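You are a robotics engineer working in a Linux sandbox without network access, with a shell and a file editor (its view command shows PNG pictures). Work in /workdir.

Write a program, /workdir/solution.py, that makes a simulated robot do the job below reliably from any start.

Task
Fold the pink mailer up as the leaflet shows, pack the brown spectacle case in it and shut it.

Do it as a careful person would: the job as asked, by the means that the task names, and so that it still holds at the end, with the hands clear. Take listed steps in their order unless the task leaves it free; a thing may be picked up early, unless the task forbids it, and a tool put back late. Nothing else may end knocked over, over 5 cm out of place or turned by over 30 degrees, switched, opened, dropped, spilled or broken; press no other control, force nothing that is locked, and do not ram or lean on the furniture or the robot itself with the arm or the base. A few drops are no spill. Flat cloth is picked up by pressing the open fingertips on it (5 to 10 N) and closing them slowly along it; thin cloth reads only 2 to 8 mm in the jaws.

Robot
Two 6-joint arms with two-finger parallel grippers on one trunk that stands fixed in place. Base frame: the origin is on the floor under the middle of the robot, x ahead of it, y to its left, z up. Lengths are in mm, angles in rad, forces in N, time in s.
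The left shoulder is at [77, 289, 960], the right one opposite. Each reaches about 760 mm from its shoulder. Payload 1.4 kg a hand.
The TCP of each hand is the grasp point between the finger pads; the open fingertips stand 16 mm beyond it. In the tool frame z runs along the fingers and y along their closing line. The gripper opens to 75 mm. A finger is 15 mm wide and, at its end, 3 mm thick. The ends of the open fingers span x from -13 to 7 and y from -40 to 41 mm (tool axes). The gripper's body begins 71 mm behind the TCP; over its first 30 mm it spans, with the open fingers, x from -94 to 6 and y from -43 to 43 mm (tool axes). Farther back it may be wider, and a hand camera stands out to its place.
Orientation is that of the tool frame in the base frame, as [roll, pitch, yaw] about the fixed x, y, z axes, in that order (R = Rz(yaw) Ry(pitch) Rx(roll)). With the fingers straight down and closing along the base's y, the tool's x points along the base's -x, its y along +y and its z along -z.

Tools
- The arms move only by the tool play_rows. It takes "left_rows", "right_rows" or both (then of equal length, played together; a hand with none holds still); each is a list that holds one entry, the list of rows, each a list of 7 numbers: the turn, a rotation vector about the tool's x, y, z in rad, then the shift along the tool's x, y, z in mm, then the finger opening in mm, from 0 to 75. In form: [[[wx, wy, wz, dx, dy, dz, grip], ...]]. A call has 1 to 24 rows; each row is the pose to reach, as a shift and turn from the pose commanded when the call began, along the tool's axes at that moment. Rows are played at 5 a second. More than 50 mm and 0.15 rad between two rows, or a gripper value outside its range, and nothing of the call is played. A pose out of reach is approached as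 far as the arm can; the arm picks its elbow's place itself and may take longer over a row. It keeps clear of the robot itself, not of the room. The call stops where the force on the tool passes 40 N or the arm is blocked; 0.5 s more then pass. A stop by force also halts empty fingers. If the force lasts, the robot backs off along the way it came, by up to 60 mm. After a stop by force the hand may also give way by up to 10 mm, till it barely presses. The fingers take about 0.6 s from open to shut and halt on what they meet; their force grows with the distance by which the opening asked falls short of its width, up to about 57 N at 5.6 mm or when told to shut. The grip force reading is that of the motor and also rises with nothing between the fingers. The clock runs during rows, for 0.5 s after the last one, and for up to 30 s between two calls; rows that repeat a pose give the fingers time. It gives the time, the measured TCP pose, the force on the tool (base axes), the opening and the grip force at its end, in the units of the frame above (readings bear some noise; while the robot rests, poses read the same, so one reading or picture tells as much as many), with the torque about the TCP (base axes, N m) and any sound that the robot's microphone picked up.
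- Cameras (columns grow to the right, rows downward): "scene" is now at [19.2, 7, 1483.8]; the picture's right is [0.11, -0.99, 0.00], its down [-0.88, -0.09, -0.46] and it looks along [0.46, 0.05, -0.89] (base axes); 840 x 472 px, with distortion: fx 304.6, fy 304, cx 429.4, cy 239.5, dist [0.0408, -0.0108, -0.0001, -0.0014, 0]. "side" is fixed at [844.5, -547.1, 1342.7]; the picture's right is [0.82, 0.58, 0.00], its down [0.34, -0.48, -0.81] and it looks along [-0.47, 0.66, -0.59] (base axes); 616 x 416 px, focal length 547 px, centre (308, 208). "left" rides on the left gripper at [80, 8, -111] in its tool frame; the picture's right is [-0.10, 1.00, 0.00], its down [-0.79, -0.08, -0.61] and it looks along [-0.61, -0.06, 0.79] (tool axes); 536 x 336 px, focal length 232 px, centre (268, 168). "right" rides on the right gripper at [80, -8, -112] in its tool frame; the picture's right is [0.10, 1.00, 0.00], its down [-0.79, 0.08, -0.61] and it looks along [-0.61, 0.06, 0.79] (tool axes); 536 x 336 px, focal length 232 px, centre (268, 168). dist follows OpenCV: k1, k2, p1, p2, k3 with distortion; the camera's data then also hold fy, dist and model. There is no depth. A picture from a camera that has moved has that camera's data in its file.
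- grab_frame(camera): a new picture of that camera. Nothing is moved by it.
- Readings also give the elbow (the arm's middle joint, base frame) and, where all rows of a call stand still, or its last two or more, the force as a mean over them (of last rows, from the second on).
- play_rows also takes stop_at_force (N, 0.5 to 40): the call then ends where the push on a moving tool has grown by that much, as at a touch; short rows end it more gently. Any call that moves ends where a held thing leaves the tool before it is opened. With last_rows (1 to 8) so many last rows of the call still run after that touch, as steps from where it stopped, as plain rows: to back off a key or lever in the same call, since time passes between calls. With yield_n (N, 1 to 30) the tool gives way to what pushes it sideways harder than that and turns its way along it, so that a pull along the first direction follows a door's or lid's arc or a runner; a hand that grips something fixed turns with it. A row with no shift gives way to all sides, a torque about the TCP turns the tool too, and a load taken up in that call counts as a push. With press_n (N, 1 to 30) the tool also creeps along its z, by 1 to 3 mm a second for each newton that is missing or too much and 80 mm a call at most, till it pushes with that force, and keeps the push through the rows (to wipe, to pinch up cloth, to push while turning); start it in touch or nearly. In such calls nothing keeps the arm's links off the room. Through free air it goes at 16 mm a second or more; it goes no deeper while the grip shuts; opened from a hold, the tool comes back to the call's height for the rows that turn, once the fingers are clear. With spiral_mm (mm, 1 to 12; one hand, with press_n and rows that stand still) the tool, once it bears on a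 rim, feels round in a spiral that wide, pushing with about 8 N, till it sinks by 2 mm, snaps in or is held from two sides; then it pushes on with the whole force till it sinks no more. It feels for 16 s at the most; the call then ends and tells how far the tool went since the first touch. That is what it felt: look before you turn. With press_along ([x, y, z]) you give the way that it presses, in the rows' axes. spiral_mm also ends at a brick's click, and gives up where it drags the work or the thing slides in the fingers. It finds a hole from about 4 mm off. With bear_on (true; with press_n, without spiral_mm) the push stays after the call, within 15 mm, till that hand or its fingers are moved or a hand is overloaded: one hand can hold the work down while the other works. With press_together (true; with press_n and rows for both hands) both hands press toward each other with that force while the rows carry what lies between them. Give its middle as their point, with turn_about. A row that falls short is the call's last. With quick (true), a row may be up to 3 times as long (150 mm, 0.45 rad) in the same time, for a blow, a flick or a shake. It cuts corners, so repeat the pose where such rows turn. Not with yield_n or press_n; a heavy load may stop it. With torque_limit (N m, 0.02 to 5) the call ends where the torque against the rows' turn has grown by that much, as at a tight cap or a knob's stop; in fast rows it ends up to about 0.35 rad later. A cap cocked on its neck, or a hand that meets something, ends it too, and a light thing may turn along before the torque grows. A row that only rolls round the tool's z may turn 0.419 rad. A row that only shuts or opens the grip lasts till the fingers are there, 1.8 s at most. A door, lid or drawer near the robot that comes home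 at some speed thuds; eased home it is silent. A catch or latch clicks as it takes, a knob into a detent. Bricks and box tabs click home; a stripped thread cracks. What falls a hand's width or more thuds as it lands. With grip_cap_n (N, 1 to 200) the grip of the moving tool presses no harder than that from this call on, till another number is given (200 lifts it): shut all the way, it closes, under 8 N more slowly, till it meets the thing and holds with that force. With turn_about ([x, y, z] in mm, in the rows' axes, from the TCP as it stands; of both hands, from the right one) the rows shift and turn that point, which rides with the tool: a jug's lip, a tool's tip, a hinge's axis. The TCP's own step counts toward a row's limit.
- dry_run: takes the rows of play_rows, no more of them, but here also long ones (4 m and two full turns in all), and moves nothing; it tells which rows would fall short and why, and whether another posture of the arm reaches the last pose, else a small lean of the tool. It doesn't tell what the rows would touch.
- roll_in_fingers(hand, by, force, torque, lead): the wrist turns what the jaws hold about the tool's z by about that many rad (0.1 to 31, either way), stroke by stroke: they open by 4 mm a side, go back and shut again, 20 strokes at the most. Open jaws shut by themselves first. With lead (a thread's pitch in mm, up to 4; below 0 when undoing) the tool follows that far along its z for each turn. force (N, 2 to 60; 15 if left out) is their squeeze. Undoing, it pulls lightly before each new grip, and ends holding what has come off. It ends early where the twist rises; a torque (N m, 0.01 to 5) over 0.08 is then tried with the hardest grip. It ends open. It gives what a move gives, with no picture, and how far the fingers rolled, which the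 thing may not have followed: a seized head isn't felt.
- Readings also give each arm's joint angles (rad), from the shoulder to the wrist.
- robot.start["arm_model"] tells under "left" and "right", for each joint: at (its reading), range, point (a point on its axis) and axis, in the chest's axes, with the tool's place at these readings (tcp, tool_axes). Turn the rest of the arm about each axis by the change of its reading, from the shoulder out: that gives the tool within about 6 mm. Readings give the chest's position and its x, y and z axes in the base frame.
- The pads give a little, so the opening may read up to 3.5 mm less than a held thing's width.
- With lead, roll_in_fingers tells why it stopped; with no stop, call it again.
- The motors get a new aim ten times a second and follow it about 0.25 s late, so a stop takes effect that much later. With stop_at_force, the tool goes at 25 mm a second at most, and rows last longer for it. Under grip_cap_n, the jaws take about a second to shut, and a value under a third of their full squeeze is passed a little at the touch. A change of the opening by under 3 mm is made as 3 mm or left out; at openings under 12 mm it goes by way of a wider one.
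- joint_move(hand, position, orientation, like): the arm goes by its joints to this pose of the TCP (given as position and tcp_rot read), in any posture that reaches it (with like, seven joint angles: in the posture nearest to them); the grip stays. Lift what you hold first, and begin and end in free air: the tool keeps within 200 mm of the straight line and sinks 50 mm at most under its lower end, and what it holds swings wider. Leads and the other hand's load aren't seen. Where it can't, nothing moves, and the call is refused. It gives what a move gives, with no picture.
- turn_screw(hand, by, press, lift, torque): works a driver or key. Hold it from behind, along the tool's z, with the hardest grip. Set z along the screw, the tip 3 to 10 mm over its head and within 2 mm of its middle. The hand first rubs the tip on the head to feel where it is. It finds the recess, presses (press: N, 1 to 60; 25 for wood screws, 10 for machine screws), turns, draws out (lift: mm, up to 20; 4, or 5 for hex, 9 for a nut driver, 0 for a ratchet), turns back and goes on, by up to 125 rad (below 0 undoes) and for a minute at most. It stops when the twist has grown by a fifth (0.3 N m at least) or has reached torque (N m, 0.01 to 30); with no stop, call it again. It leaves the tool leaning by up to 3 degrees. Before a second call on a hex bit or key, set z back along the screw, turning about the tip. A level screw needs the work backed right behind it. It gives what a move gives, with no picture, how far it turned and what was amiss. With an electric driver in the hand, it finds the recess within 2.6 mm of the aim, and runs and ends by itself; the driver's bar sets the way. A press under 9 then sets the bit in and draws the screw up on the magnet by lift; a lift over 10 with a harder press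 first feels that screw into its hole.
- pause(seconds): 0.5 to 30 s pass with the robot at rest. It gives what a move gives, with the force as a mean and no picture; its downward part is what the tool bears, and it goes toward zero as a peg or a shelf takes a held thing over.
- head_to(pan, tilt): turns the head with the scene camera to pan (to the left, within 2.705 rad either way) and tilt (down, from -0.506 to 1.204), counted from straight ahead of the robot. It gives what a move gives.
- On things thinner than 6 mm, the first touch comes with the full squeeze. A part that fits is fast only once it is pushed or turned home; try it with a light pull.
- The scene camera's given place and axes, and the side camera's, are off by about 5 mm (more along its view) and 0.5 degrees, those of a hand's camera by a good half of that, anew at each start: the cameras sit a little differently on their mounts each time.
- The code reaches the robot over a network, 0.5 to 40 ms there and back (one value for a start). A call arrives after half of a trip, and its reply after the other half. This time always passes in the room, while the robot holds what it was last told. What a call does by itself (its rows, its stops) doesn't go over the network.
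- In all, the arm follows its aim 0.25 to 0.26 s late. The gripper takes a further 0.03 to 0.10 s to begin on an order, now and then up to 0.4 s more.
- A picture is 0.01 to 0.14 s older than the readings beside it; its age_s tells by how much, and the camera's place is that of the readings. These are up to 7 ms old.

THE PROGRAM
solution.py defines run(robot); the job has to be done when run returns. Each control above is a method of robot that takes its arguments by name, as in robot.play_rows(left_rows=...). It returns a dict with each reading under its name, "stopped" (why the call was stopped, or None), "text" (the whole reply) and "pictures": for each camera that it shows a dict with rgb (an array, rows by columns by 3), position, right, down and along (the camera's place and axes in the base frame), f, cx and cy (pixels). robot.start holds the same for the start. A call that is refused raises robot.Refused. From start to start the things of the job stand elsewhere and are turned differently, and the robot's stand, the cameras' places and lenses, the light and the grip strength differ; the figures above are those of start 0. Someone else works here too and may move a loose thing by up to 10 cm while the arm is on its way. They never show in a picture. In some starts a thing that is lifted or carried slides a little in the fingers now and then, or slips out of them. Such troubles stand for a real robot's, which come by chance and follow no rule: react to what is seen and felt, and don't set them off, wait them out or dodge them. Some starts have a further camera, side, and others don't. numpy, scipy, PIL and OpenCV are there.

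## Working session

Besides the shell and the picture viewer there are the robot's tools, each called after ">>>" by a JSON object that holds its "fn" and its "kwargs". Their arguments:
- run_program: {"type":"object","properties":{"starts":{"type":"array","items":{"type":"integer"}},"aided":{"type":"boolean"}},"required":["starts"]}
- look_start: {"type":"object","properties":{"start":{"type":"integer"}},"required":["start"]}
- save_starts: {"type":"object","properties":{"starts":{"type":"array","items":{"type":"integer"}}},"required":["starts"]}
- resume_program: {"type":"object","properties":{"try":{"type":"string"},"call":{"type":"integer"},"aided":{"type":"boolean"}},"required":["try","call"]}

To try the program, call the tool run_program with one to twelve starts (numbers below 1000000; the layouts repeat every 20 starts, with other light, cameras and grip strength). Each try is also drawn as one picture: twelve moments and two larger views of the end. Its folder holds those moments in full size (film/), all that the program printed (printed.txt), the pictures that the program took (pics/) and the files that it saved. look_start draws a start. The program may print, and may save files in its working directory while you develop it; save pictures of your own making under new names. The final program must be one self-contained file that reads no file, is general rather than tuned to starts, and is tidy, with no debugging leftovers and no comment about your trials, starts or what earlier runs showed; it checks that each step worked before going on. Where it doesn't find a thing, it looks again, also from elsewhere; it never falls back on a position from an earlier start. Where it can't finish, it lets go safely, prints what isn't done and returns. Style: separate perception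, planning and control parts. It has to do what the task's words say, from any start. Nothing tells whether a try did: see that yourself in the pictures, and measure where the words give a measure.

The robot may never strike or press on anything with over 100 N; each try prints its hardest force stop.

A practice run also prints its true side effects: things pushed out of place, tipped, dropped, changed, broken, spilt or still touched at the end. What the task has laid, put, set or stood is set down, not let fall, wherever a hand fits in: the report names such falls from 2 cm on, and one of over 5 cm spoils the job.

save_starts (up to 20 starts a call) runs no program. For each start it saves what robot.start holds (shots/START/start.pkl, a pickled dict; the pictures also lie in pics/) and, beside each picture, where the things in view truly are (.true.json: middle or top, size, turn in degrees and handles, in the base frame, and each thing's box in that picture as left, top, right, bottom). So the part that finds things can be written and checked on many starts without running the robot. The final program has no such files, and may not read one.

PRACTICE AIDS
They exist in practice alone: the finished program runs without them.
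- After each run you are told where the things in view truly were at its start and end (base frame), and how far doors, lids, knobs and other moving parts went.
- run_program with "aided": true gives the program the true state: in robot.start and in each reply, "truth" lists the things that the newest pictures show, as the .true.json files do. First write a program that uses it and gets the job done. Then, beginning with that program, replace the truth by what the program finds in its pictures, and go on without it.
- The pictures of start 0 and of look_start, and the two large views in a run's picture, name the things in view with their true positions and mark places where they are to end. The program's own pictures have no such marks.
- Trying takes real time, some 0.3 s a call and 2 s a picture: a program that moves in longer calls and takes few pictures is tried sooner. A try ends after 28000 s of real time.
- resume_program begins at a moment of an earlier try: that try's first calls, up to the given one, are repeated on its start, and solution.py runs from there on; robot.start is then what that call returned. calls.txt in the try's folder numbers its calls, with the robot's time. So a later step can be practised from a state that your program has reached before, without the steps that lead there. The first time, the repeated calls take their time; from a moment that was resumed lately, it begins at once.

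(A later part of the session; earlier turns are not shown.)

>>> {"fn": "run_program", "kwargs": {"starts": [33,34,36,37,38,39,42,44], "aided": true}}

```text
start 33: the program ran to its end; ended at 1448 s after 836 calls; force stops 0; side effects: none; picture: runs/121_start33/film.png
truly, at the start (base frame, mm): pink mailer middle [273.0, 143.0, 741.0], turned -55.0 degrees; brown spectacle case middle [574.0, -26.0, 756.0], turned -160.0 degrees; pink mailer inside top [276.0, 145.0, 743.0], turned -55.0 degrees; pink mailer back wall middle [340.0, 190.0, 741.0], turned to -0.0 degrees (shut 90.0, open 0.0); pink mailer left back ear middle [269.0, 287.0, 741.0], turned to 0.0 degrees (shut 90.0, open 0.0); pink mailer lid middle [405.0, 237.0, 741.0], turned to -0.0 degrees (shut 90.0, open 0.0); pink mailer left lid wing middle [345.0, 324.0, 741.0], turned to 0.0 degrees (shut 90.0, open 0.0); pink mailer left outer wall middle [201.0, 244.0, 741.0], turned to -0.0 degrees (shut 90.0, open 0.0); pink mailer left wall top middle [184.0, 267.0, 741.0], turned to 0.0 degrees (shut 90.0, open 0.0); pink mailer tuck flap middle [468.0, 281.0, 741.0], turned to -0.0 degrees (shut 90.0, open 0.0); pink mailer left inner wall middle [168.0, 290.0, 741.0], turned to 0.0 degrees (shut 90.0, open 0.0); pink mailer right back ear middle [408.0, 92.0, 741.0], turned to 0.0 degrees (shut 90.0, open 0.0); pink mailer right lid wing middle [468.0, 152.0, 741.0], turned to 0.0 degrees (shut 90.0, open 0.0); pink mailer front wall middle [206.0, 95.0, 741.0], turned to 0.0 degrees (shut 90.0, open 0.0); pink mailer left front ear middle [138.0, 193.0, 741.0], turned to -0.0 degrees (shut 90.0, open 0.0); pink mailer right outer wall middle [345.0, 42.0, 741.0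], turned to -0.0 degrees (shut 90.0, open 0.0)
truly, at the end (base frame, mm): pink mailer middle [377.0, -8.0, 741.0], turned -92.0 degrees; brown spectacle case middle [388.0, -10.0, 759.0], turned -89.0 degrees; pink mailer inside top [381.0, -8.0, 743.0], turned -92.0 degrees; pink mailer left wall top middle [380.0, 87.0, 793.0], turned to 78.1 degrees (shut 90.0, open 0.0); pink mailer right wall top middle [374.0, -104.0, 793.0], turned to 82.0 degrees (shut 90.0, open 0.0); pink mailer left front ear middle [348.0, 88.0, 766.0], turned to 89.5 degrees (shut 90.0, open 0.0); pink mailer right front ear middle [342.0, -102.0, 766.0], turned to 89.5 degrees (shut 90.0, open 0.0); pink mailer left outer wall middle [380.0, 90.0, 767.0], turned to 89.6 degrees (shut 90.0, open 0.0); pink mailer right outer wall middle [374.0, -107.0, 767.0], turned to 89.5 degrees (shut 90.0, open 0.0); pink mailer left inner wall middle [380.0, 83.0, 769.0], turned to 100.9 degrees (shut 90.0, open 0.0); leaflet middle [607.0, 365.0, 873.0], turned -53.0 degrees; pink mailer left lid wing middle [380.0, 77.0, 772.0], turned to 95.7 degrees (shut 90.0, open 0.0); pink mailer right inner wall middle [374.0, -100.0, 768.0], turned to 97.1 degrees (shut 90.0, open 0.0); pink mailer right lid wing middle [374.0, -94.0, 772.0], turned to 93.4 degrees (shut 90.0, open 0.0); pink mailer left back ear middle [411.0, 86.0, 765.0], turned to 89.5 degrees (shut 90.0, open 0.0); pink mailer right back ear middle [406.0, -104.0, 765.0], turned to 89.5 degrees (shut 90.0, open 0.0)
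truly, parts that move: pink mailer back wall turns from 90 (shut) to 0 (open) degrees: -0 at the start, -0.2 to 145.4 on the way, 91.3 at the end; pink mailer left back ear turns from 90 (shut) to 0 (open) degrees: 0 at the start, -24.3 to 155.5 on the way, 89.5 at the end; pink mailer lid turns from 90 (shut) to 0 (open) degrees: -0 at the start, -12.7 to 91.1 on the way, 91.1 at the end; pink mailer left lid wing turns from 90 (shut) to 0 (open) degrees: 0 at the start, 0 to 172 on the way, 95.7 at the end; pink mailer left outer wall turns from 90 (shut) to 0 (open) degrees: -0 at the start, -3 to 90.7 on the way, 89.6 at the end; pink mailer left wall top turns from 90 (shut) to 0 (open) degrees: 0 at the start, -6.2 to 92 on the way, 78.1 at the end; pink mailer tuck flap turns from 90 (shut) to 0 (open) degrees: -0 at the start, -0 to 131.1 on the way, 88.4 at the end; pink mailer left inner wall turns from 90 (shut) to 0 (open) degrees: 0 at the start, -0.2 to 141.6 on the way, 100.9 at the end

start 34: the program ran to its end; ended at 1294 s after 753 calls; force stops 0; side effects: none; picture: runs/121_start34/film.png
truly, at the start (base frame, mm): pink mailer middle [319.0, 26.0, 741.0], turned -57.0 degrees; brown spectacle case middle [522.0, -162.0, 756.0], turned 66.0 degrees; pink mailer inside top [322.0, 28.0, 743.0], turned -57.0 degrees; pink mailer left back ear middle [320.0, 170.0, 741.0], turned to 0.0 degrees (shut 90.0, open 0.0); pink mailer back wall middle [387.0, 71.0, 741.0], turned to -0.0 degrees (shut 90.0, open 0.0); pink mailer left outer wall middle [251.0, 129.0, 741.0], turned to -0.0 degrees (shut 90.0, open 0.0); pink mailer left wall top middle [235.0, 154.0, 741.0], turned to 0.0 degrees (shut 90.0, open 0.0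); pink mailer left lid wing middle [398.0, 204.0, 741.0], turned to 0.0 degrees (shut 90.0, open 0.0); pink mailer left inner wall middle [219.0, 177.0, 741.0], turned to 0.0 degrees (shut 90.0, open 0.0); pink mailer lid middle [454.0, 115.0, 741.0], turned to -0.0 degrees (shut 90.0, open 0.0); pink mailer left front ear middle [186.0, 81.0, 741.0], turned to -0.0 degrees (shut 90.0, open 0.0); pink mailer front wall middle [250.0, -19.0, 741.0], turned to 0.0 degrees (shut 90.0, open 0.0); pink mailer right back ear middle [452.0, -30.0, 741.0], turned to 0.0 degrees (shut 90.0, open 0.0); pink mailer right outer wall middle [387.0, -78.0, 741.0], turned to -0.0 degrees (shut 90.0, open 0.0); pink mailer tuck flap middle [519.0, 157.0, 741.0], turned to -0.0 degrees (shut 90.0, open 0.0); pink mailer right lid wing middle [514.0, 28.0, 741.0], turned to 0.0 degrees (shut 90.0, open 0.0)
truly, at the end (base frame, mm): pink mailer middle [404.0, -7.0, 741.0], turned -93.0 degrees; brown spectacle case middle [412.0, -11.0, 759.0], turned 89.0 degrees; pink mailer inside top [408.0, -7.0, 743.0], turned -93.0 degrees; leaflet middle [605.0, 357.0, 873.0], turned -40.0 degrees; pink mailer left wall top middle [409.0, 88.0, 793.0], turned to 78.8 degrees (shut 90.0, open 0.0); pink mailer left front ear middle [377.0, 90.0, 766.0], turned to 89.5 degrees (shut 90.0, open 0.0); pink mailer right wall top middle [399.0, -102.0, 793.0], turned to 75.8 degrees (shut 90.0, open 0.0); pink mailer left outer wall middle [409.0, 92.0, 767.0], turned to 89.6 degrees (shut 90.0, open 0.0); pink mailer right front ear middle [367.0, -100.0, 766.0], turned to 89.5 degrees (shut 90.0, open 0.0); pink mailer left inner wall middle [409.0, 85.0, 769.0], turned to 100.3 degrees (shut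 90.0, open 0.0); pink mailer left lid wing middle [408.0, 78.0, 772.0], turned to 95.9 degrees (shut 90.0, open 0.0); pink mailer right outer wall middle [399.0, -105.0, 767.0], turned to 89.6 degrees (shut 90.0, open 0.0); pink mailer right inner wall middle [399.0, -98.0, 769.0], turned to 103.2 degrees (shut 90.0, open 0.0); pink mailer left back ear middle [440.0, 87.0, 765.0], turned to 89.5 degrees (shut 90.0, open 0.0); pink mailer right lid wing middle [399.0, -92.0, 772.0], turned to 94.4 degrees (shut 90.0, open 0.0); pink mailer right back ear middle [430.0, -103.0, 765.0], turned to 89.5 degrees (shut 90.0, open 0.0)
truly, parts that move: pink mailer left back ear turns from 90 (shut) to 0 (open) degrees: 0 at the start, -19.6 to 159.8 on the way, 89.5 at the end; pink mailer back wall turns from 90 (shut) to 0 (open) degrees: -0 at the start, -0.1 to 143.7 on the way, 91.3 at the end; pink mailer left outer wall turns from 90 (shut) to 0 (open) degrees: -0 at the start, -5.7 to 90.7 on the way, 89.6 at the end; pink mailer left wall top turns from 90 (shut) to 0 (open) degrees: 0 at the start, -3.4 to 94.4 on the way, 78.8 at the end; pink mailer left lid wing turns from 90 (shut) to 0 (open) degrees: 0 at the start, -3 to 172 on the way, 95.9 at the end; pink mailer left inner wall turns from 90 (shut) to 0 (open) degrees: 0 at the start, -1.1 to 128.1 on the way, 100.3 at the end; pink mailer lid turns from 90 (shut) to 0 (open) degrees: -0 at the start, -7.6 to 91.1 on the way, 91.1 at the end; pink mailer left front ear turns from 90 (shut) to 0 (open) degrees: -0 at the start, -76.9 to 162.6 on the way, 89.5 at the end

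start 36: the program ran to its end; ended at 1340 s after 775 calls; force stops 0; side effects: none; picture: runs/121_start36/film.png
truly, at the start (base frame, mm): pink mailer middle [252.0, 124.0, 741.0], turned -47.0 degrees; brown spectacle case middle [535.0, 34.0, 756.0], turned -141.0 degrees; pink mailer inside top [255.0, 127.0, 743.0], turned -47.0 degrees; pink mailer right front ear middle [274.0, -18.0, 741.0], turned to -0.0 degrees (shut 90.0, open 0.0); pink mailer right outer wall middle [336.0, 34.0, 741.0], turned to -0.0 degrees (shut 90.0, open 0.0); pink mailer right wall top middle [356.0, 12.0, 741.0], turned to 0.0 degrees (shut 90.0, open 0.0); pink mailer right inner wall middle [375.0, -8.0, 741.0], turned to 0.0 degrees (shut 90.0, open 0.0); pink mailer front wall middle [192.0, 69.0, 741.0], turned to 0.0 degrees (shut 90.0, open 0.0); pink mailer left lid wing middle [300.0, 313.0, 741.0], turned to 0.0 degrees (shut 90.0, open 0.0); pink mailer right back ear middle [393.0, 92.0, 741.0], turned to 0.0 degrees (shut 90.0, open 0.0); pink mailer left back ear middle [230.0, 267.0, 741.0], turned to 0.0 degrees (shut 90.0, open 0.0); pink mailer lid middle [371.0, 235.0, 741.0], turned to -0.0 degrees (shut 90.0, open 0.0); pink mailer back wall middle [312.0, 180.0, 741.0], turned to -0.0 degrees (shut 90.0, open 0.0); pink mailer left outer wall middle [168.0, 215.0, 741.0], turned to -0.0 degrees (shut 90.0, open 0.0); pink mailer left wall top middle [148.0, 236.0, 741.0], turned to 0.0 degrees (shut 90.0, open 0.0); pink mailer left inner wall middle [129.0, 257.0, 741.0], turned to 0.0 degrees (shut 90.0, open 0.0)
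truly, at the end (base frame, mm): pink mailer middle [385.0, 9.0, 741.0], turned -89.0 degrees; brown spectacle case middle [391.0, 6.0, 759.0], turned -85.0 degrees; pink mailer inside top [389.0, 9.0, 743.0], turned -89.0 degrees; pink mailer left wall top middle [384.0, 104.0, 793.0], turned to 89.1 degrees (shut 90.0, open 0.0); leaflet middle [578.0, 379.0, 873.0], turned -47.0 degrees; pink mailer right wall top middle [386.0, -86.0, 793.0], turned to 77.4 degrees (shut 90.0, open 0.0); pink mailer left front ear middle [351.0, 104.0, 766.0], turned to 89.5 degrees (shut 90.0, open 0.0); pink mailer right front ear middle [354.0, -87.0, 766.0], turned to 89.5 degrees (shut 90.0, open 0.0); pink mailer left outer wall middle [384.0, 107.0, 767.0], turned to 89.4 degrees (shut 90.0, open 0.0); pink mailer right outer wall middle [386.0, -90.0, 767.0], turned to 89.6 degrees (shut 90.0, open 0.0); pink mailer left inner wall middle [384.0, 100.0, 768.0], turned to 90.0 degrees (shut 90.0, open 0.0); pink mailer left lid wing middle [383.0, 94.0, 772.0], turned to 97.0 degrees (shut 90.0, open 0.0); pink mailer right inner wall middle [386.0, -83.0, 769.0], turned to 101.6 degrees (shut 90.0, open 0.0); pink mailer right lid wing middle [385.0, -76.0, 772.0], turned to 95.7 degrees (shut 90.0, open 0.0); pink mailer left back ear middle [415.0, 104.0, 765.0], turned to 89.5 degrees (shut 90.0, open 0.0); pink mailer right back ear middle [417.0, -86.0, 765.0], turned to 89.5 degrees (shut 90.0, open 0.0)
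truly, parts that move: pink mailer right front ear turns from 90 (shut) to 0 (open) degrees: -0 at the start, -74.6 to 154 on the way, 89.5 at the end; pink mailer right outer wall turns from 90 (shut) to 0 (open) degrees: -0 at the start, -0.1 to 90.6 on the way, 89.6 at the end; pink mailer right wall top turns from 90 (shut) to 0 (open) degrees: 0 at the start, -0.1 to 89.2 on the way, 77.4 at the end; pink mailer right inner wall turns from 90 (shut) to 0 (open) degrees: 0 at the start, 0 to 115.6 on the way, 101.6 at the end; pink mailer front wall turns from 90 (shut) to 0 (open) degrees: 0 at the start, 0 to 160.4 on the way, 89.1 at the end; pink mailer left lid wing turns from 90 (shut) to 0 (open) degrees: 0 at the start, -0.9 to 172 on the way, 97 at the end; pink mailer right back ear turns from 90 (shut) to 0 (open) degrees: 0 at the start, -6.2 to 155.5 on the way, 89.5 at the end; pink mailer left back ear turns from 90 (shut) to 0 (open) degrees: 0 at the start, -19.9 to 158.2 on the way, 89.5 at the end

start 37: the program ran to its end; ended at 1258 s after 710 calls; force stops 0; side effects: none; picture: runs/121_start37/film.png
truly, at the start (base frame, mm): pink mailer middle [371.0, 5.0, 741.0], turned -69.0 degrees; brown spectacle case middle [553.0, -136.0, 756.0], turned 60.0 degrees; pink mailer inside top [375.0, 7.0, 743.0], turned -69.0 degrees; pink mailer left outer wall middle [327.0, 121.0, 741.0], turned to -0.0 degrees (shut 90.0, open 0.0); pink mailer left wall top middle [316.0, 148.0, 741.0], turned to 0.0 degrees (shut 90.0, open 0.0); pink mailer left front ear middle [253.0, 88.0, 741.0], turned to -0.0 degrees (shut 90.0, open 0.0); pink mailer left inner wall middle [306.0, 175.0, 741.0], turned to 0.0 degrees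 (shut 90.0, open 0.0); pink mailer left back ear middle [404.0, 146.0, 741.0], turned to 0.0 degrees (shut 90.0, open 0.0); pink mailer front wall middle [295.0, -24.0, 741.0], turned to 0.0 degrees (shut 90.0, open 0.0); pink mailer back wall middle [448.0, 35.0, 741.0], turned to -0.0 degrees (shut 90.0, open 0.0); pink mailer right front ear middle [339.0, -135.0, 741.0], turned to -0.0 degrees (shut 90.0, open 0.0); pink mailer left lid wing middle [487.0, 163.0, 741.0], turned to 0.0 degrees (shut 90.0, open 0.0); pink mailer right outer wall middle [416.0, -110.0, 741.0], turned to -0.0 degrees (shut 90.0, open 0.0); pink mailer right wall top middle [426.0, -137.0, 741.0], turned to 0.0 degrees (shut 90.0, open 0.0); pink mailer right inner wall middle [436.0, -164.0, 741.0], turned to 0.0 degrees (shut 90.0, open 0.0); pink mailer lid middle [523.0, 64.0, 741.0], turned to -0.0 degrees (shut 90.0, open 0.0)
truly, at the end (base frame, mm): pink mailer middle [390.0, 22.0, 741.0], turned -88.0 degrees; brown spectacle case middle [396.0, 23.0, 759.0], turned 95.0 degrees; pink mailer inside top [394.0, 22.0, 743.0], turned -88.0 degrees; pink mailer left wall top middle [387.0, 117.0, 793.0], turned to 87.0 degrees (shut 90.0, open 0.0); pink mailer left front ear middle [355.0, 116.0, 766.0], turned to 89.5 degrees (shut 90.0, open 0.0); pink mailer left outer wall middle [387.0, 120.0, 767.0], turned to 89.4 degrees (shut 90.0, open 0.0); pink mailer right wall top middle [393.0, -73.0, 793.0], turned to 81.0 degrees (shut 90.0, open 0.0); pink mailer left inner wall middle [387.0, 113.0, 768.0], turned to 92.2 degrees (shut 90.0, open 0.0); pink mailer left lid wing middle [387.0, 107.0, 772.0], turned to 97.2 degrees (shut 90.0, open 0.0); pink mailer right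 front ear middle [361.0, -74.0, 766.0], turned to 89.5 degrees (shut 90.0, open 0.0); pink mailer right outer wall middle [393.0, -76.0, 767.0], turned to 89.5 degrees (shut 90.0, open 0.0); pink mailer left back ear middle [418.0, 118.0, 765.0], turned to 89.5 degrees (shut 90.0, open 0.0); pink mailer right inner wall middle [393.0, -69.0, 769.0], turned to 98.1 degrees (shut 90.0, open 0.0); pink mailer right lid wing middle [392.0, -63.0, 772.0], turned to 95.4 degrees (shut 90.0, open 0.0); pink mailer right back ear middle [424.0, -72.0, 765.0], turned to 89.5 degrees (shut 90.0, open 0.0); leaflet middle [637.0, 326.0, 873.0], turned -38.0 degrees
truly, parts that move: pink mailer left outer wall turns from 90 (shut) to 0 (open) degrees: -0 at the start, -7.4 to 90.5 on the way, 89.4 at the end; pink mailer left wall top turns from 90 (shut) to 0 (open) degrees: 0 at the start, -0.5 to 96.6 on the way, 87 at the end; pink mailer left front ear turns from 90 (shut) to 0 (open) degrees: -0 at the start, -74.6 to 170.1 on the way, 89.5 at the end; pink mailer left inner wall turns from 90 (shut) to 0 (open) degrees: 0 at the start, 0 to 103.3 on the way, 92.2 at the end; pink mailer left back ear turns from 90 (shut) to 0 (open) degrees: 0 at the start, -16.7 to 155.9 on the way, 89.5 at the end; pink mailer front wall turns from 90 (shut) to 0 (open) degrees: 0 at the start, 0 to 159.9 on the way, 89.1 at the end; pink mailer back wall turns from 90 (shut) to 0 (open) degrees: -0 at the start, -0.1 to 142.4 on the way, 91.4 at the end; pink mailer right front ear turns from 90 (shut) to 0 (open) degrees: -0 at the start, -74.6 to 151 on the way, 89.5 at the end

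start 38: the program ran to its end; ended at 1157 s after 672 calls; force stops 0; side effects: none; picture: runs/121_start38/film.png
truly, at the start (base frame, mm): pink mailer middle [421.0, -32.0, 741.0], turned -55.0 degrees; brown spectacle case middle [726.0, -75.0, 756.0], turned 23.0 degrees; pink mailer inside top [424.0, -30.0, 743.0], turned -55.0 degrees; pink mailer left wall top middle [333.0, 93.0, 741.0], turned to 0.0 degrees (shut 90.0, open 0.0); pink mailer left inner wall middle [317.0, 117.0, 741.0], turned to 0.0 degrees (shut 90.0, open 0.0); pink mailer left outer wall middle [350.0, 70.0, 741.0], turned to -0.0 degrees (shut 90.0, open 0.0); pink mailer left front ear middle [286.0, 20.0, 741.0], turned to -0.0 degrees (shut 90.0, open 0.0); pink mailer left back ear middle [419.0, 112.0, 741.0], turned to 0.0 degrees (shut 90.0, open 0.0); pink mailer front wall middle [354.0, -79.0, 741.0], turned to -0.0 degrees (shut 90.0, open 0.0); pink mailer back wall middle [488.0, 15.0, 741.0], turned to -0.0 degrees (shut 90.0, open 0.0); pink mailer left lid wing middle [495.0, 148.0, 741.0], turned to 0.0 degrees (shut 90.0, open 0.0); pink mailer right front ear middle [423.0, -176.0, 741.0], turned to -0.0 degrees (shut 90.0, open 0.0); pink mailer lid middle [554.0, 61.0, 741.0], turned to -0.0 degrees (shut 90.0, open 0.0); pink mailer right outer wall middle [492.0, -134.0, 741.0], turned to -0.0 degrees (shut 90.0, open 0.0); pink mailer right wall top middle [509.0, -157.0, 741.0], turned to 0.0 degrees (shut 90.0, open 0.0); pink mailer right inner wall middle [525.0, -180.0, 741.0], turned to 0.0 degrees (shut 90.0, open 0.0)
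truly, at the end (base frame, mm): pink mailer middle [391.0, 13.0, 741.0], turned -85.0 degrees; brown spectacle case middle [404.0, 18.0, 759.0], turned 98.0 degrees; pink mailer inside top [395.0, 13.0, 743.0], turned -85.0 degrees; pink mailer right lid wing middle [442.0, -82.0, 849.0], turned to 51.1 degrees (shut 90.0, open 0.0); pink mailer left lid wing middle [423.0, 100.0, 849.0], turned to 96.6 degrees (shut 90.0, open 0.0); pink mailer tuck flap middle [448.0, 17.0, 924.0], turned to 1.0 degrees (shut 90.0, open 0.0); pink mailer right wall top middle [399.0, -82.0, 793.0], turned to 77.8 degrees (shut 90.0, open 0.0); pink mailer left wall top middle [384.0, 108.0, 793.0], turned to 88.9 degrees (shut 90.0, open 0.0); pink mailer lid middle [448.0, 17.0, 847.0], turned to -0.5 degrees (shut 90.0, open 0.0); pink mailer right front ear middle [367.0, -85.0, 766.0], turned to 89.5 degrees (shut 90.0, open 0.0); pink mailer right inner wall middle [399.0, -78.0, 769.0], turned to 101.2 degrees (shut 90.0, open 0.0); pink mailer right outer wall middle [399.0, -85.0, 767.0], turned to 89.6 degrees (shut 90.0, open 0.0); pink mailer left outer wall middle [383.0, 111.0, 767.0], turned to 89.4 degrees (shut 90.0, open 0.0); pink mailer left front ear middle [352.0, 105.0, 766.0], turned to 89.5 degrees (shut 90.0, open 0.0); pink mailer left inner wall middle [384.0, 104.0, 768.0], turned to 90.3 degrees (shut 90.0, open 0.0); pink mailer right back ear middle [431.0, -79.0, 766.0], turned to 89.5 degrees (shut 90.0, open 0.0)
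truly, parts that move: pink mailer left wall top turns from 90 (shut) to 0 (open) degrees: 0 at the start, -0.3 to 99 on the way, 88.9 at the end; pink mailer left inner wall turns from 90 (shut) to 0 (open) degrees: 0 at the start, 0 to 100.8 on the way, 90.3 at the end; pink mailer left outer wall turns from 90 (shut) to 0 (open) degrees: -0 at the start, -3.7 to 90.6 on the way, 89.4 at the end; pink mailer left front ear turns from 90 (shut) to 0 (open) degrees: -0 at the start, -75.4 to 172 on the way, 89.5 at the end; pink mailer left back ear turns from 90 (shut) to 0 (open) degrees: 0 at the start, -19.7 to 156.2 on the way, 89.5 at the end; pink mailer front wall turns from 90 (shut) to 0 (open) degrees: -0 at the start, -0 to 160.1 on the way, 90.3 at the end; pink mailer back wall turns from 90 (shut) to 0 (open) degrees: -0 at the start, -0.1 to 143.7 on the way, 90.1 at the end; pink mailer left lid wing turns from 90 (shut) to 0 (open) degrees: 0 at the start, 0 to 172 on the way, 96.6 at the end

start 39: the program ran to its end; ended at 1330 s after 764 calls; force stops 0; side effects: none; picture: runs/121_start39/film.png
truly, at the start (base frame, mm): pink mailer middle [254.0, 58.0, 741.0], turned -42.0 degrees; brown spectacle case middle [520.0, -126.0, 756.0], turned -69.0 degrees; pink mailer inside top [257.0, 61.0, 743.0], turned -42.0 degrees; pink mailer back wall middle [308.0, 120.0, 741.0], turned to -0.0 degrees (shut 90.0, open 0.0); pink mailer lid middle [362.0, 180.0, 741.0], turned to 0.0 degrees (shut 90.0, open 0.0); pink mailer left back ear middle [218.0, 198.0, 741.0], turned to 0.0 degrees (shut 90.0, open 0.0); pink mailer left lid wing middle [284.0, 251.0, 741.0], turned to 0.0 degrees (shut 90.0, open 0.0);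 pink mailer left outer wall middle [161.0, 140.0, 741.0], turned to -0.0 degrees (shut 90.0, open 0.0); pink mailer tuck flap middle [413.0, 237.0, 741.0], turned to -0.0 degrees (shut 90.0, open 0.0); pink mailer left wall top middle [139.0, 159.0, 741.0], turned to 0.0 degrees (shut 90.0, open 0.0); pink mailer right lid wing middle [442.0, 111.0, 741.0], turned to 0.0 degrees (shut 90.0, open 0.0); pink mailer right back ear middle [397.0, 39.0, 741.0], turned to 0.0 degrees (shut 90.0, open 0.0); pink mailer left inner wall middle [118.0, 178.0, 741.0], turned to 0.0 degrees (shut 90.0, open 0.0); pink mailer front wall middle [200.0, -3.0, 741.0], turned to -0.0 degrees (shut 90.0, open 0.0); pink mailer right outer wall middle [347.0, -24.0, 741.0], turned to 0.0 degrees (shut 90.0, open 0.0); pink mailer left front ear middle [111.0, 77.0, 741.0], turned to -0.0 degrees (shut 90.0, open 0.0)
truly, at the end (base frame, mm): pink mailer middle [388.0, 6.0, 741.0], turned -89.0 degrees; brown spectacle case middle [396.0, 5.0, 759.0], turned -84.0 degrees; pink mailer inside top [392.0, 6.0, 743.0], turned -89.0 degrees; leaflet middle [492.0, 442.0, 873.0], turned -28.0 degrees; pink mailer left wall top middle [387.0, 101.0, 793.0], turned to 88.4 degrees (shut 90.0, open 0.0); pink mailer right wall top middle [390.0, -89.0, 793.0], turned to 81.1 degrees (shut 90.0, open 0.0); pink mailer left front ear middle [354.0, 101.0, 766.0], turned to 89.5 degrees (shut 90.0, open 0.0); pink mailer right front ear middle [357.0, -89.0, 766.0], turned to 89.5 degrees (shut 90.0, open 0.0); pink mailer left outer wall middle [387.0, 105.0, 767.0], turned to 89.4 degrees (shut 90.0, open 0.0); pink mailer left inner wall middle [387.0, 98.0, 768.0], turned to 90.8 degrees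 (shut 90.0, open 0.0); pink mailer right outer wall middle [390.0, -92.0, 767.0], turned to 89.5 degrees (shut 90.0, open 0.0); pink mailer left lid wing middle [386.0, 91.0, 772.0], turned to 97.3 degrees (shut 90.0, open 0.0); pink mailer right inner wall middle [390.0, -85.0, 769.0], turned to 98.1 degrees (shut 90.0, open 0.0); pink mailer right lid wing middle [389.0, -79.0, 772.0], turned to 94.9 degrees (shut 90.0, open 0.0); pink mailer left back ear middle [418.0, 102.0, 765.0], turned to 89.5 degrees (shut 90.0, open 0.0); pink mailer right back ear middle [421.0, -88.0, 765.0], turned to 89.5 degrees (shut 90.0, open 0.0)
truly, parts that move: pink mailer back wall turns from 90 (shut) to 0 (open) degrees: -0 at the start, -0.1 to 143.4 on the way, 91.4 at the end; pink mailer lid turns from 90 (shut) to 0 (open) degrees: 0 at the start, -3.9 to 91 on the way, 91 at the end; pink mailer left back ear turns from 90 (shut) to 0 (open) degrees: 0 at the start, -18.8 to 158.6 on the way, 89.5 at the end; pink mailer left lid wing turns from 90 (shut) to 0 (open) degrees: 0 at the start, -0.4 to 172 on the way, 97.3 at the end; pink mailer left outer wall turns from 90 (shut) to 0 (open) degrees: -0 at the start, -2.3 to 90.5 on the way, 89.4 at the end; pink mailer tuck flap turns from 90 (shut) to 0 (open) degrees: -0 at the start, -0 to 141.2 on the way, 88.5 at the end; pink mailer left wall top turns from 90 (shut) to 0 (open) degrees: 0 at the start, -0.2 to 103.9 on the way, 88.4 at the end; pink mailer right lid wing turns from 90 (shut) to 0 (open) degrees: 0 at the start, 0 to 172 on the way, 94.9 at the end

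start 42: the program ran to its end; ended at 1282 s after 727 calls; force stops 0; side effects: none; picture: runs/121_start42/film.png
truly, at the start (base frame, mm): pink mailer middle [283.0, 103.0, 741.0], turned -9.0 degrees; brown spectacle case middle [575.0, -129.0, 756.0], turned -60.0 degrees; pink mailer inside top [284.0, 107.0, 743.0], turned -9.0 degrees; pink mailer lid middle [308.0, 264.0, 741.0], turned to -0.0 degrees (shut 90.0, open 0.0); pink mailer back wall middle [296.0, 185.0, 741.0], turned to -0.0 degrees (shut 90.0, open 0.0); pink mailer right lid wing middle [412.0, 250.0, 741.0], turned to 0.0 degrees (shut 90.0, open 0.0); pink mailer right back ear middle [414.0, 165.0, 741.0], turned to 0.0 degrees (shut 90.0, open 0.0); pink mailer tuck flap middle [320.0, 340.0, 741.0], turned to -0.0 degrees (shut 90.0, open 0.0); pink mailer left lid wing middle [204.0, 281.0, 741.0], turned to 0.0 degrees (shut 90.0, open 0.0); pink mailer left back ear middle [177.0, 201.0, 741.0], turned to 0.0 degrees (shut 90.0, open 0.0); pink mailer right outer wall middle [406.0, 85.0, 741.0], turned to -0.0 degrees (shut 90.0, open 0.0); pink mailer right wall top middle [434.0, 80.0, 741.0], turned to 0.0 degrees (shut 90.0, open 0.0); pink mailer left outer wall middle [161.0, 122.0, 741.0], turned to -0.0 degrees (shut 90.0, open 0.0); pink mailer right inner wall middle [462.0, 76.0, 741.0], turned to 0.0 degrees (shut 90.0, open 0.0); pink mailer front wall middle [271.0, 22.0, 741.0], turned to 0.0 degrees (shut 90.0, open 0.0); pink mailer left wall top middle [132.0, 126.0, 741.0], turned to 0.0 degrees (shut 90.0, open 0.0)
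truly, at the end (base frame, mm): pink mailer middle [381.0, 14.0, 741.0], turned -90.0 degrees; brown spectacle case middle [390.0, 14.0, 759.0], turned 90.0 degrees; pink mailer inside top [385.0, 14.0, 743.0], turned -90.0 degrees; pink mailer left wall top middle [381.0, 109.0, 793.0], turned to 84.8 degrees (shut 90.0, open 0.0); pink mailer left front ear middle [349.0, 109.0, 766.0], turned to 89.5 degrees (shut 90.0, open 0.0); pink mailer left outer wall middle [381.0, 112.0, 767.0], turned to 89.5 degrees (shut 90.0, open 0.0); pink mailer right wall top middle [380.0, -81.0, 793.0], turned to 78.8 degrees (shut 90.0, open 0.0); pink mailer left inner wall middle [381.0, 105.0, 768.0], turned to 94.3 degrees (shut 90.0, open 0.0); leaflet middle [592.0, 362.0, 873.0], turned -47.0 degrees; pink mailer left lid wing middle [381.0, 99.0, 772.0], turned to 96.0 degrees (shut 90.0, open 0.0); pink mailer right front ear middle [348.0, -81.0, 766.0], turned to 89.5 degrees (shut 90.0, open 0.0); pink mailer left back ear middle [413.0, 109.0, 765.0], turned to 89.5 degrees (shut 90.0, open 0.0); pink mailer right outer wall middle [380.0, -85.0, 767.0], turned to 89.6 degrees (shut 90.0, open 0.0); pink mailer right inner wall middle [380.0, -78.0, 769.0], turned to 100.2 degrees (shut 90.0, open 0.0); pink mailer right lid wing middle [380.0, -72.0, 772.0], turned to 94.2 degrees (shut 90.0, open 0.0); pink mailer right back ear middle [412.0, -82.0, 765.0], turned to 89.5 degrees (shut 90.0, open 0.0)
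truly, parts that move: pink mailer lid turns from 90 (shut) to 0 (open) degrees: -0 at the start, -5.2 to 91.1 on the way, 91.1 at the end; pink mailer back wall turns from 90 (shut) to 0 (open) degrees: -0 at the start, -0.1 to 143.9 on the way, 91.3 at the end; pink mailer right lid wing turns from 90 (shut) to 0 (open) degrees: 0 at the start, 0 to 172 on the way, 94.2 at the end; pink mailer right back ear turns from 90 (shut) to 0 (open) degrees: 0 at the start, -6.5 to 157.6 on the way, 89.5 at the end; pink mailer tuck flap turns from 90 (shut) to 0 (open) degrees: -0 at the start, -0 to 126.5 on the way, 88.4 at the end; pink mailer left lid wing turns from 90 (shut) to 0 (open) degrees: 0 at the start, 0 to 172 on the way, 96 at the end; pink mailer left back ear turns from 90 (shut) to 0 (open) degrees: 0 at the start, -20.3 to 157.2 on the way, 89.5 at the end; pink mailer right outer wall turns from 90 (shut) to 0 (open) degrees: -0 at the start, -0.1 to 90.7 on the way, 89.6 at the end

start 44: the program ran to its end; ended at 1182 s after 684 calls; force stops 0; side effects: none; picture: runs/121_start44/film.png
truly, at the start (base frame, mm): pink mailer middle [247.0, 118.0, 741.0], turned -42.0 degrees; brown spectacle case middle [552.0, -35.0, 756.0], turned -73.0 degrees; pink mailer inside top [250.0, 121.0, 743.0], turned -42.0 degrees; pink mailer tuck flap middle [408.0, 295.0, 741.0], turned to -0.0 degrees (shut 90.0, open 0.0); pink mailer lid middle [356.0, 239.0, 741.0], turned to -0.0 degrees (shut 90.0, open 0.0); pink mailer left lid wing middle [279.0, 311.0, 741.0], turned to 0.0 degrees (shut 90.0, open 0.0); leaflet middle [518.0, 439.0, 873.0], turned -47.0 degrees; pink mailer back wall middle [302.0, 179.0, 741.0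], turned to -0.0 degrees (shut 90.0, open 0.0); pink mailer right lid wing middle [435.0, 169.0, 741.0], turned to 0.0 degrees (shut 90.0, open 0.0); pink mailer left back ear middle [213.0, 258.0, 741.0], turned to 0.0 degrees (shut 90.0, open 0.0); pink mailer right back ear middle [390.0, 98.0, 741.0], turned to 0.0 degrees (shut 90.0, open 0.0); pink mailer left outer wall middle [155.0, 202.0, 741.0], turned to -0.0 degrees (shut 90.0, open 0.0); pink mailer left wall top middle [134.0, 221.0, 741.0], turned to 0.0 degrees (shut 90.0, open 0.0); pink mailer left inner wall middle [113.0, 240.0, 741.0], turned to 0.0 degrees (shut 90.0, open 0.0); pink mailer right outer wall middle [339.0, 35.0, 741.0], turned to -0.0 degrees (shut 90.0, open 0.0); pink mailer right wall top middle [360.0, 16.0, 741.0], turned to 0.0 degrees (shut 90.0, open 0.0)
truly, at the end (base frame, mm): pink mailer middle [374.0, 10.0, 741.0], turned -89.0 degrees; brown spectacle case middle [380.0, 10.0, 759.0], turned -88.0 degrees; pink mailer inside top [378.0, 10.0, 743.0], turned -89.0 degrees; leaflet middle [518.0, 439.0, 873.0], turned -47.0 degrees; pink mailer left wall top middle [372.0, 105.0, 793.0], turned to 89.6 degrees (shut 90.0, open 0.0); pink mailer right wall top middle [377.0, -85.0, 793.0], turned to 77.9 degrees (shut 90.0, open 0.0); pink mailer left outer wall middle [372.0, 108.0, 767.0], turned to 89.4 degrees (shut 90.0, open 0.0); pink mailer right front ear middle [345.0, -86.0, 766.0], turned to 89.5 degrees (shut 90.0, open 0.0); pink mailer left inner wall middle [372.0, 101.0, 768.0], turned to 89.6 degrees (shut 90.0, open 0.0); pink mailer left lid wing middle [372.0, 95.0, 772.0], turned to 95.6 degrees (shut 90.0, open 0.0); pink mailer right outer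 wall middle [377.0, -89.0, 767.0], turned to 89.6 degrees (shut 90.0, open 0.0); pink mailer right inner wall middle [377.0, -82.0, 769.0], turned to 101.1 degrees (shut 90.0, open 0.0); pink mailer left back ear middle [403.0, 106.0, 765.0], turned to 89.5 degrees (shut 90.0, open 0.0); pink mailer right lid wing middle [376.0, -75.0, 772.0], turned to 96.1 degrees (shut 90.0, open 0.0); pink mailer right back ear middle [408.0, -84.0, 765.0], turned to 89.5 degrees (shut 90.0, open 0.0); pink mailer lid middle [375.0, 10.0, 790.0], turned to 91.0 degrees (shut 90.0, open 0.0)
truly, parts that move: pink mailer tuck flap turns from 90 (shut) to 0 (open) degrees: -0 at the start, -0 to 132.3 on the way, 88.5 at the end; pink mailer lid turns from 90 (shut) to 0 (open) degrees: -0 at the start, -5.3 to 91.1 on the way, 91 at the end; pink mailer left lid wing turns from 90 (shut) to 0 (open) degrees: 0 at the start, 0 to 172 on the way, 95.6 at the end; pink mailer back wall turns from 90 (shut) to 0 (open) degrees: -0 at the start, -0.1 to 144.8 on the way, 91.4 at the end; pink mailer right lid wing turns from 90 (shut) to 0 (open) degrees: 0 at the start, 0 to 172 on the way, 96.1 at the end; pink mailer left back ear turns from 90 (shut) to 0 (open) degrees: 0 at the start, -22.3 to 157.1 on the way, 89.5 at the end; pink mailer right back ear turns from 90 (shut) to 0 (open) degrees: 0 at the start, -7.8 to 153.7 on the way, 89.5 at the end; pink mailer left outer wall turns from 90 (shut) to 0 (open) degrees: -0 at the start, -2.1 to 90.5 on the way, 89.4 at the end
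```

```bash
cd /workdir; ./odd 121
```

```text
=== 121_start33
 calibrated [8, 8] 0.89
1@61 277,150,-53 [0 1 0]
9@231 raise front wall 1 446,-11,-70 [0 1 0] front=35
10@260 raise front wall 2 446,-11,-70 [0 0 0] front=87 LFE=-33 RFE=-33
18@534 close side wall left 1 402,-43,-78 [-8 10 -30] LO=52 LT=22 LI=80 LBE=87 LW=4 ERR lid+4 LI-9 LFE-83
20@593 close side wall left 2 424,-25,-72 [-1 3 3] LO=90 LT=78 LI=101 LBE=90
    packed [6 8 19] 2 seen [9 9 3]
22@624 centre case 1 419,-27,-72 [0 0 0]
    packed [1 6 19] 1 seen [2 7 2]
26@705 double wing right 1 362,14,-106 [-20 -22 -25] RW=48
27@709 362,15,-106 [0 -1 0]
29@748 double wing right 2 389,3,-90 [-2 -4 -2] RW=94
=== 121_start34
 calibrated [8, 8] 0.94
1@60 316,33,-54 [0 2 1]
15@474 close side wall left 1 411,-28,-73 [-5 10 -26] front=89 LO=52 LT=25 LI=74 LBE=87 ERR back-4 lid+5 LI-21
16@522 close side wall left 2 414,-29,-75 [-1 2 3] LO=90 LT=79 LI=100 LFE=90 LBE=90
    packed [2 8 19] 2 seen [4 8 2]
21@622 double wing right 1 376,10,-107 [-20 -21 -24] RW=47
22@626 376,11,-107 [0 -1 -1]
24@665 double wing right 2 397,3,-90 [-2 -4 -1] RW=94
=== 121_start36
 calibrated [7, 7] 0.82
1@59 259,120,-48 [0 1 1] ERR LI+75
4@113 lift side flap left 1 423,-16,-70 [0 1 1] LI=14
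5@129 lift side flap left 2 423,-17,-70 [0 0 0] LI=27
 !! t387 ['the left forearm leant on something, up to 8 N']
    packed [0 1 19] 1 seen [2 1 2]
22@601 double wing right 1 374,19,-107 [-20 -23 -26] RW=50 vs[0 0 4]
23@605 374,20,-108 [0 -1 0]
25@644 double wing right 2 369,20,-108 [-20 -23 -26] vs[0 0 4]
26@648 369,22,-108 [0 -1 0] vs[0 -2 4]
28@687 double wing right 3 394,3,-88 [-1 -2 0] RW=96
=== 121_start37
 calibrated [8, 8] 0.92
1@59 372,-5,-71 [0 0 2]
3@94 lift side flap left 1 421,-18,-70 [0 0 0] LI=14
4@110 lift side flap left 2 421,-18,-70 [0 -1 0] LI=26
    packed [-2 5 19] 3 seen [-1 4 4]
21@579 double wing right 1 365,17,-105 [-19 -25 -26] RW=48
22@583 365,17,-105 [0 -1 0]
24@622 double wing right 2 390,8,-88 [-1 -8 -3] RW=96
=== 121_start38
 calibrated [8, 8] 1.12
 !! t90 ["right hand out of reach, : row 1 (row 1: the arm can't take that pose from this posture; short by 0.0 mm and 0.052 
1@61 423,-48,-58 [0 0 0]
 !! t845 ["right hand out of reach, : row 1 (row 1: the arm can't take that pose from this posture; short by 0.0 mm and 0.052
    packed [-2 10 19] 2 seen [0 9 3]
20@571 double wing right 1 368,17,-105 [-19 -24 -30] RW=47
21@575 370,17,-106 [0 -1 1]
23@614 double wing right 2 368,18,-106 [-19 -24 -27]
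24@618 370,19,-107 [-1 -1 1]
26@657 double wing right 3 365,18,-106 [-19 -23 -29]
27@661 368,19,-107 [0 -1 2]
 TROUBLE the step 'double wing right' doesn't succeed
=== 121_start39
 calibrated [7, 6] 0.76
1@60 262,56,-43 [0 1 1] ERR LFE+128
    packed [2 6 19] 1 seen [0 4 3]
21@590 double wing right 1 369,21,-107 [-21 -23 -26] RW=48
22@594 369,22,-107 [0 -1 0]
24@633 double wing right 2 371,24,-108 [-21 -24 -25] RW=51
25@637 370,24,-108 [0 -1 -1]
27@676 double wing right 3 397,1,-88 [-1 -3 -2] RW=95
=== 121_start42
 calibrated [8, 7] 0.81
1@61 290,102,-10 [0 0 1]
4@115 lift side flap left 1 427,-18,-68 [0 1 0] LI=14
5@131 lift side flap left 2 426,-17,-68 [0 -2 -1] LI=25
    packed [0 6 19] 2 seen [3 6 3]
22@596 double wing right 1 368,12,-104 [-19 -22 -25] RW=48 ERR LW+6
23@600 368,12,-104 [0 -1 0]
25@639 double wing right 2 392,8,-89 [-2 -8 -1] RW=94
=== 121_start44
 !! t18 ["left hand out of reach, : row 9 (row 9: the arm would meet the robot's body; short by 5.0 mm and 0.052 rad)"]
 calibrated [6, 6] 0.7
1@61 257,116,-44 [0 0 2] ERR LO+21 LI+42
6@153 lift front wall 1 438,-15,-68 [3 10 14] front=22 vs[0 -1 5]
    packed [1 5 19] 1 seen [3 4 2]
```

```bash
cd /workdir; ls; wc -l src/p*.py; ./step 121_start38 'double wing right 1' 220
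```

```text
__pycache__
brief
dev
last
odd
pics
runs
shots
solution.py
src
start0
step
    92 src/p1_maths.py
   160 src/p2_model.py
   111 src/p3_arm.py
   505 src/p4_vision.py
   242 src/p5_control.py
   569 src/p6_plan.py
   181 src/p7_job.py
   438 src/p8_steps.py
   102 src/p9_main.py
  2400 total
>> double wing right 1
  .r [117 34 126] err [0 0 -1] F0+0 box [-2 1 -2] front=88
  .r [110 30 123] err [1 1 -1] F1+0 box [-2 1 -3] front=89 LW=102 RW=51
  .r [103 24 122] err [-1 -1 -1] F1+0 box [-2 0 -4] LW=108 RW=64
  .r [94 33 110] err [1 0 -2] F2+0 box [-2 0 -4] LW=113 RW=74
  .r [87 31 110] err [0 0 -2] F2+0 box [-2 0 -4] front=87 LW=114 RW=89
  ~~ box [-3, -2, -4] call 555 double_wing | bench.drive(3, **{side: push, other: [braced(held, [way])[0] for held,
  .r [88 39 116] err [-1 -1 -1] F2+0 box [-4 -3 -7] front=90 LW=109 RW=88
  .r [91 40 116] err [1 1 -1] F2+0 box [-5 -6 -8] LW=104 RW=78
  ~~ box [-7, -10, -11] call 557 double_wing | bench.drive(3, **{side: push, other: [braced(held, [way])[0] for held,
  .r [88 58 117] err [-2 2 0] F2-0 box [-11 -14 -16] RW=47
  ~~ box [-2, -3, -4] call 558 double_wing | bench.drive(3, **{side: push, other: [braced(held, [way])[0] for held,
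  .r [87 63 117] err [-3 -1 0] F2-1 box [-13 -17 -20] front=90 LW=106
  .r [75 67 117] err [-5 -1 0] F2-2 box [-15 -18 -22] LW=107
  .r [70 69 116] err [-1 -1 -1] F2-2 box [-15 -18 -22] 
  .r [63 76 117] err [1 1 0] F2-2 box [-15 -18 -22] 
  .r [56 80 116] err [1 1 -1] F1-1 box [-15 -18 -22] 
  .r [53 84 115] err [1 -1 -1] F1-1 box [-15 -18 -22] 
flat    r tip [54 47 115] err [1 -1 -1] rot 1 f [1 -2 0] w0/0N box [-15 -18 -22] LW=107 RW=47
  ~~ box [-2, -1, -3] call 565 double_wing | bench.move(other, [counter[0]])
  ~~ box [-5, -5, -8] call 566 double_wing | bench.move(side, leave)
free    r tip [138 26 156] err [1 1 -1] rot 0 f [-1 -2 -1] w66/0N box [-20 -25 -29] LW=116
LOOK20 call 571 t987 at 368,17,-105 moved [-19 -24 -30] vs [0 1 0] 0.71 front=89 back=89 LO=89 LT=89 LI=90 LFE=90 LBE=90 LW=97 RO=90 RT=78 RI=101 RFE=90 RBE=90 RW=47 cpu4 ERR 
```

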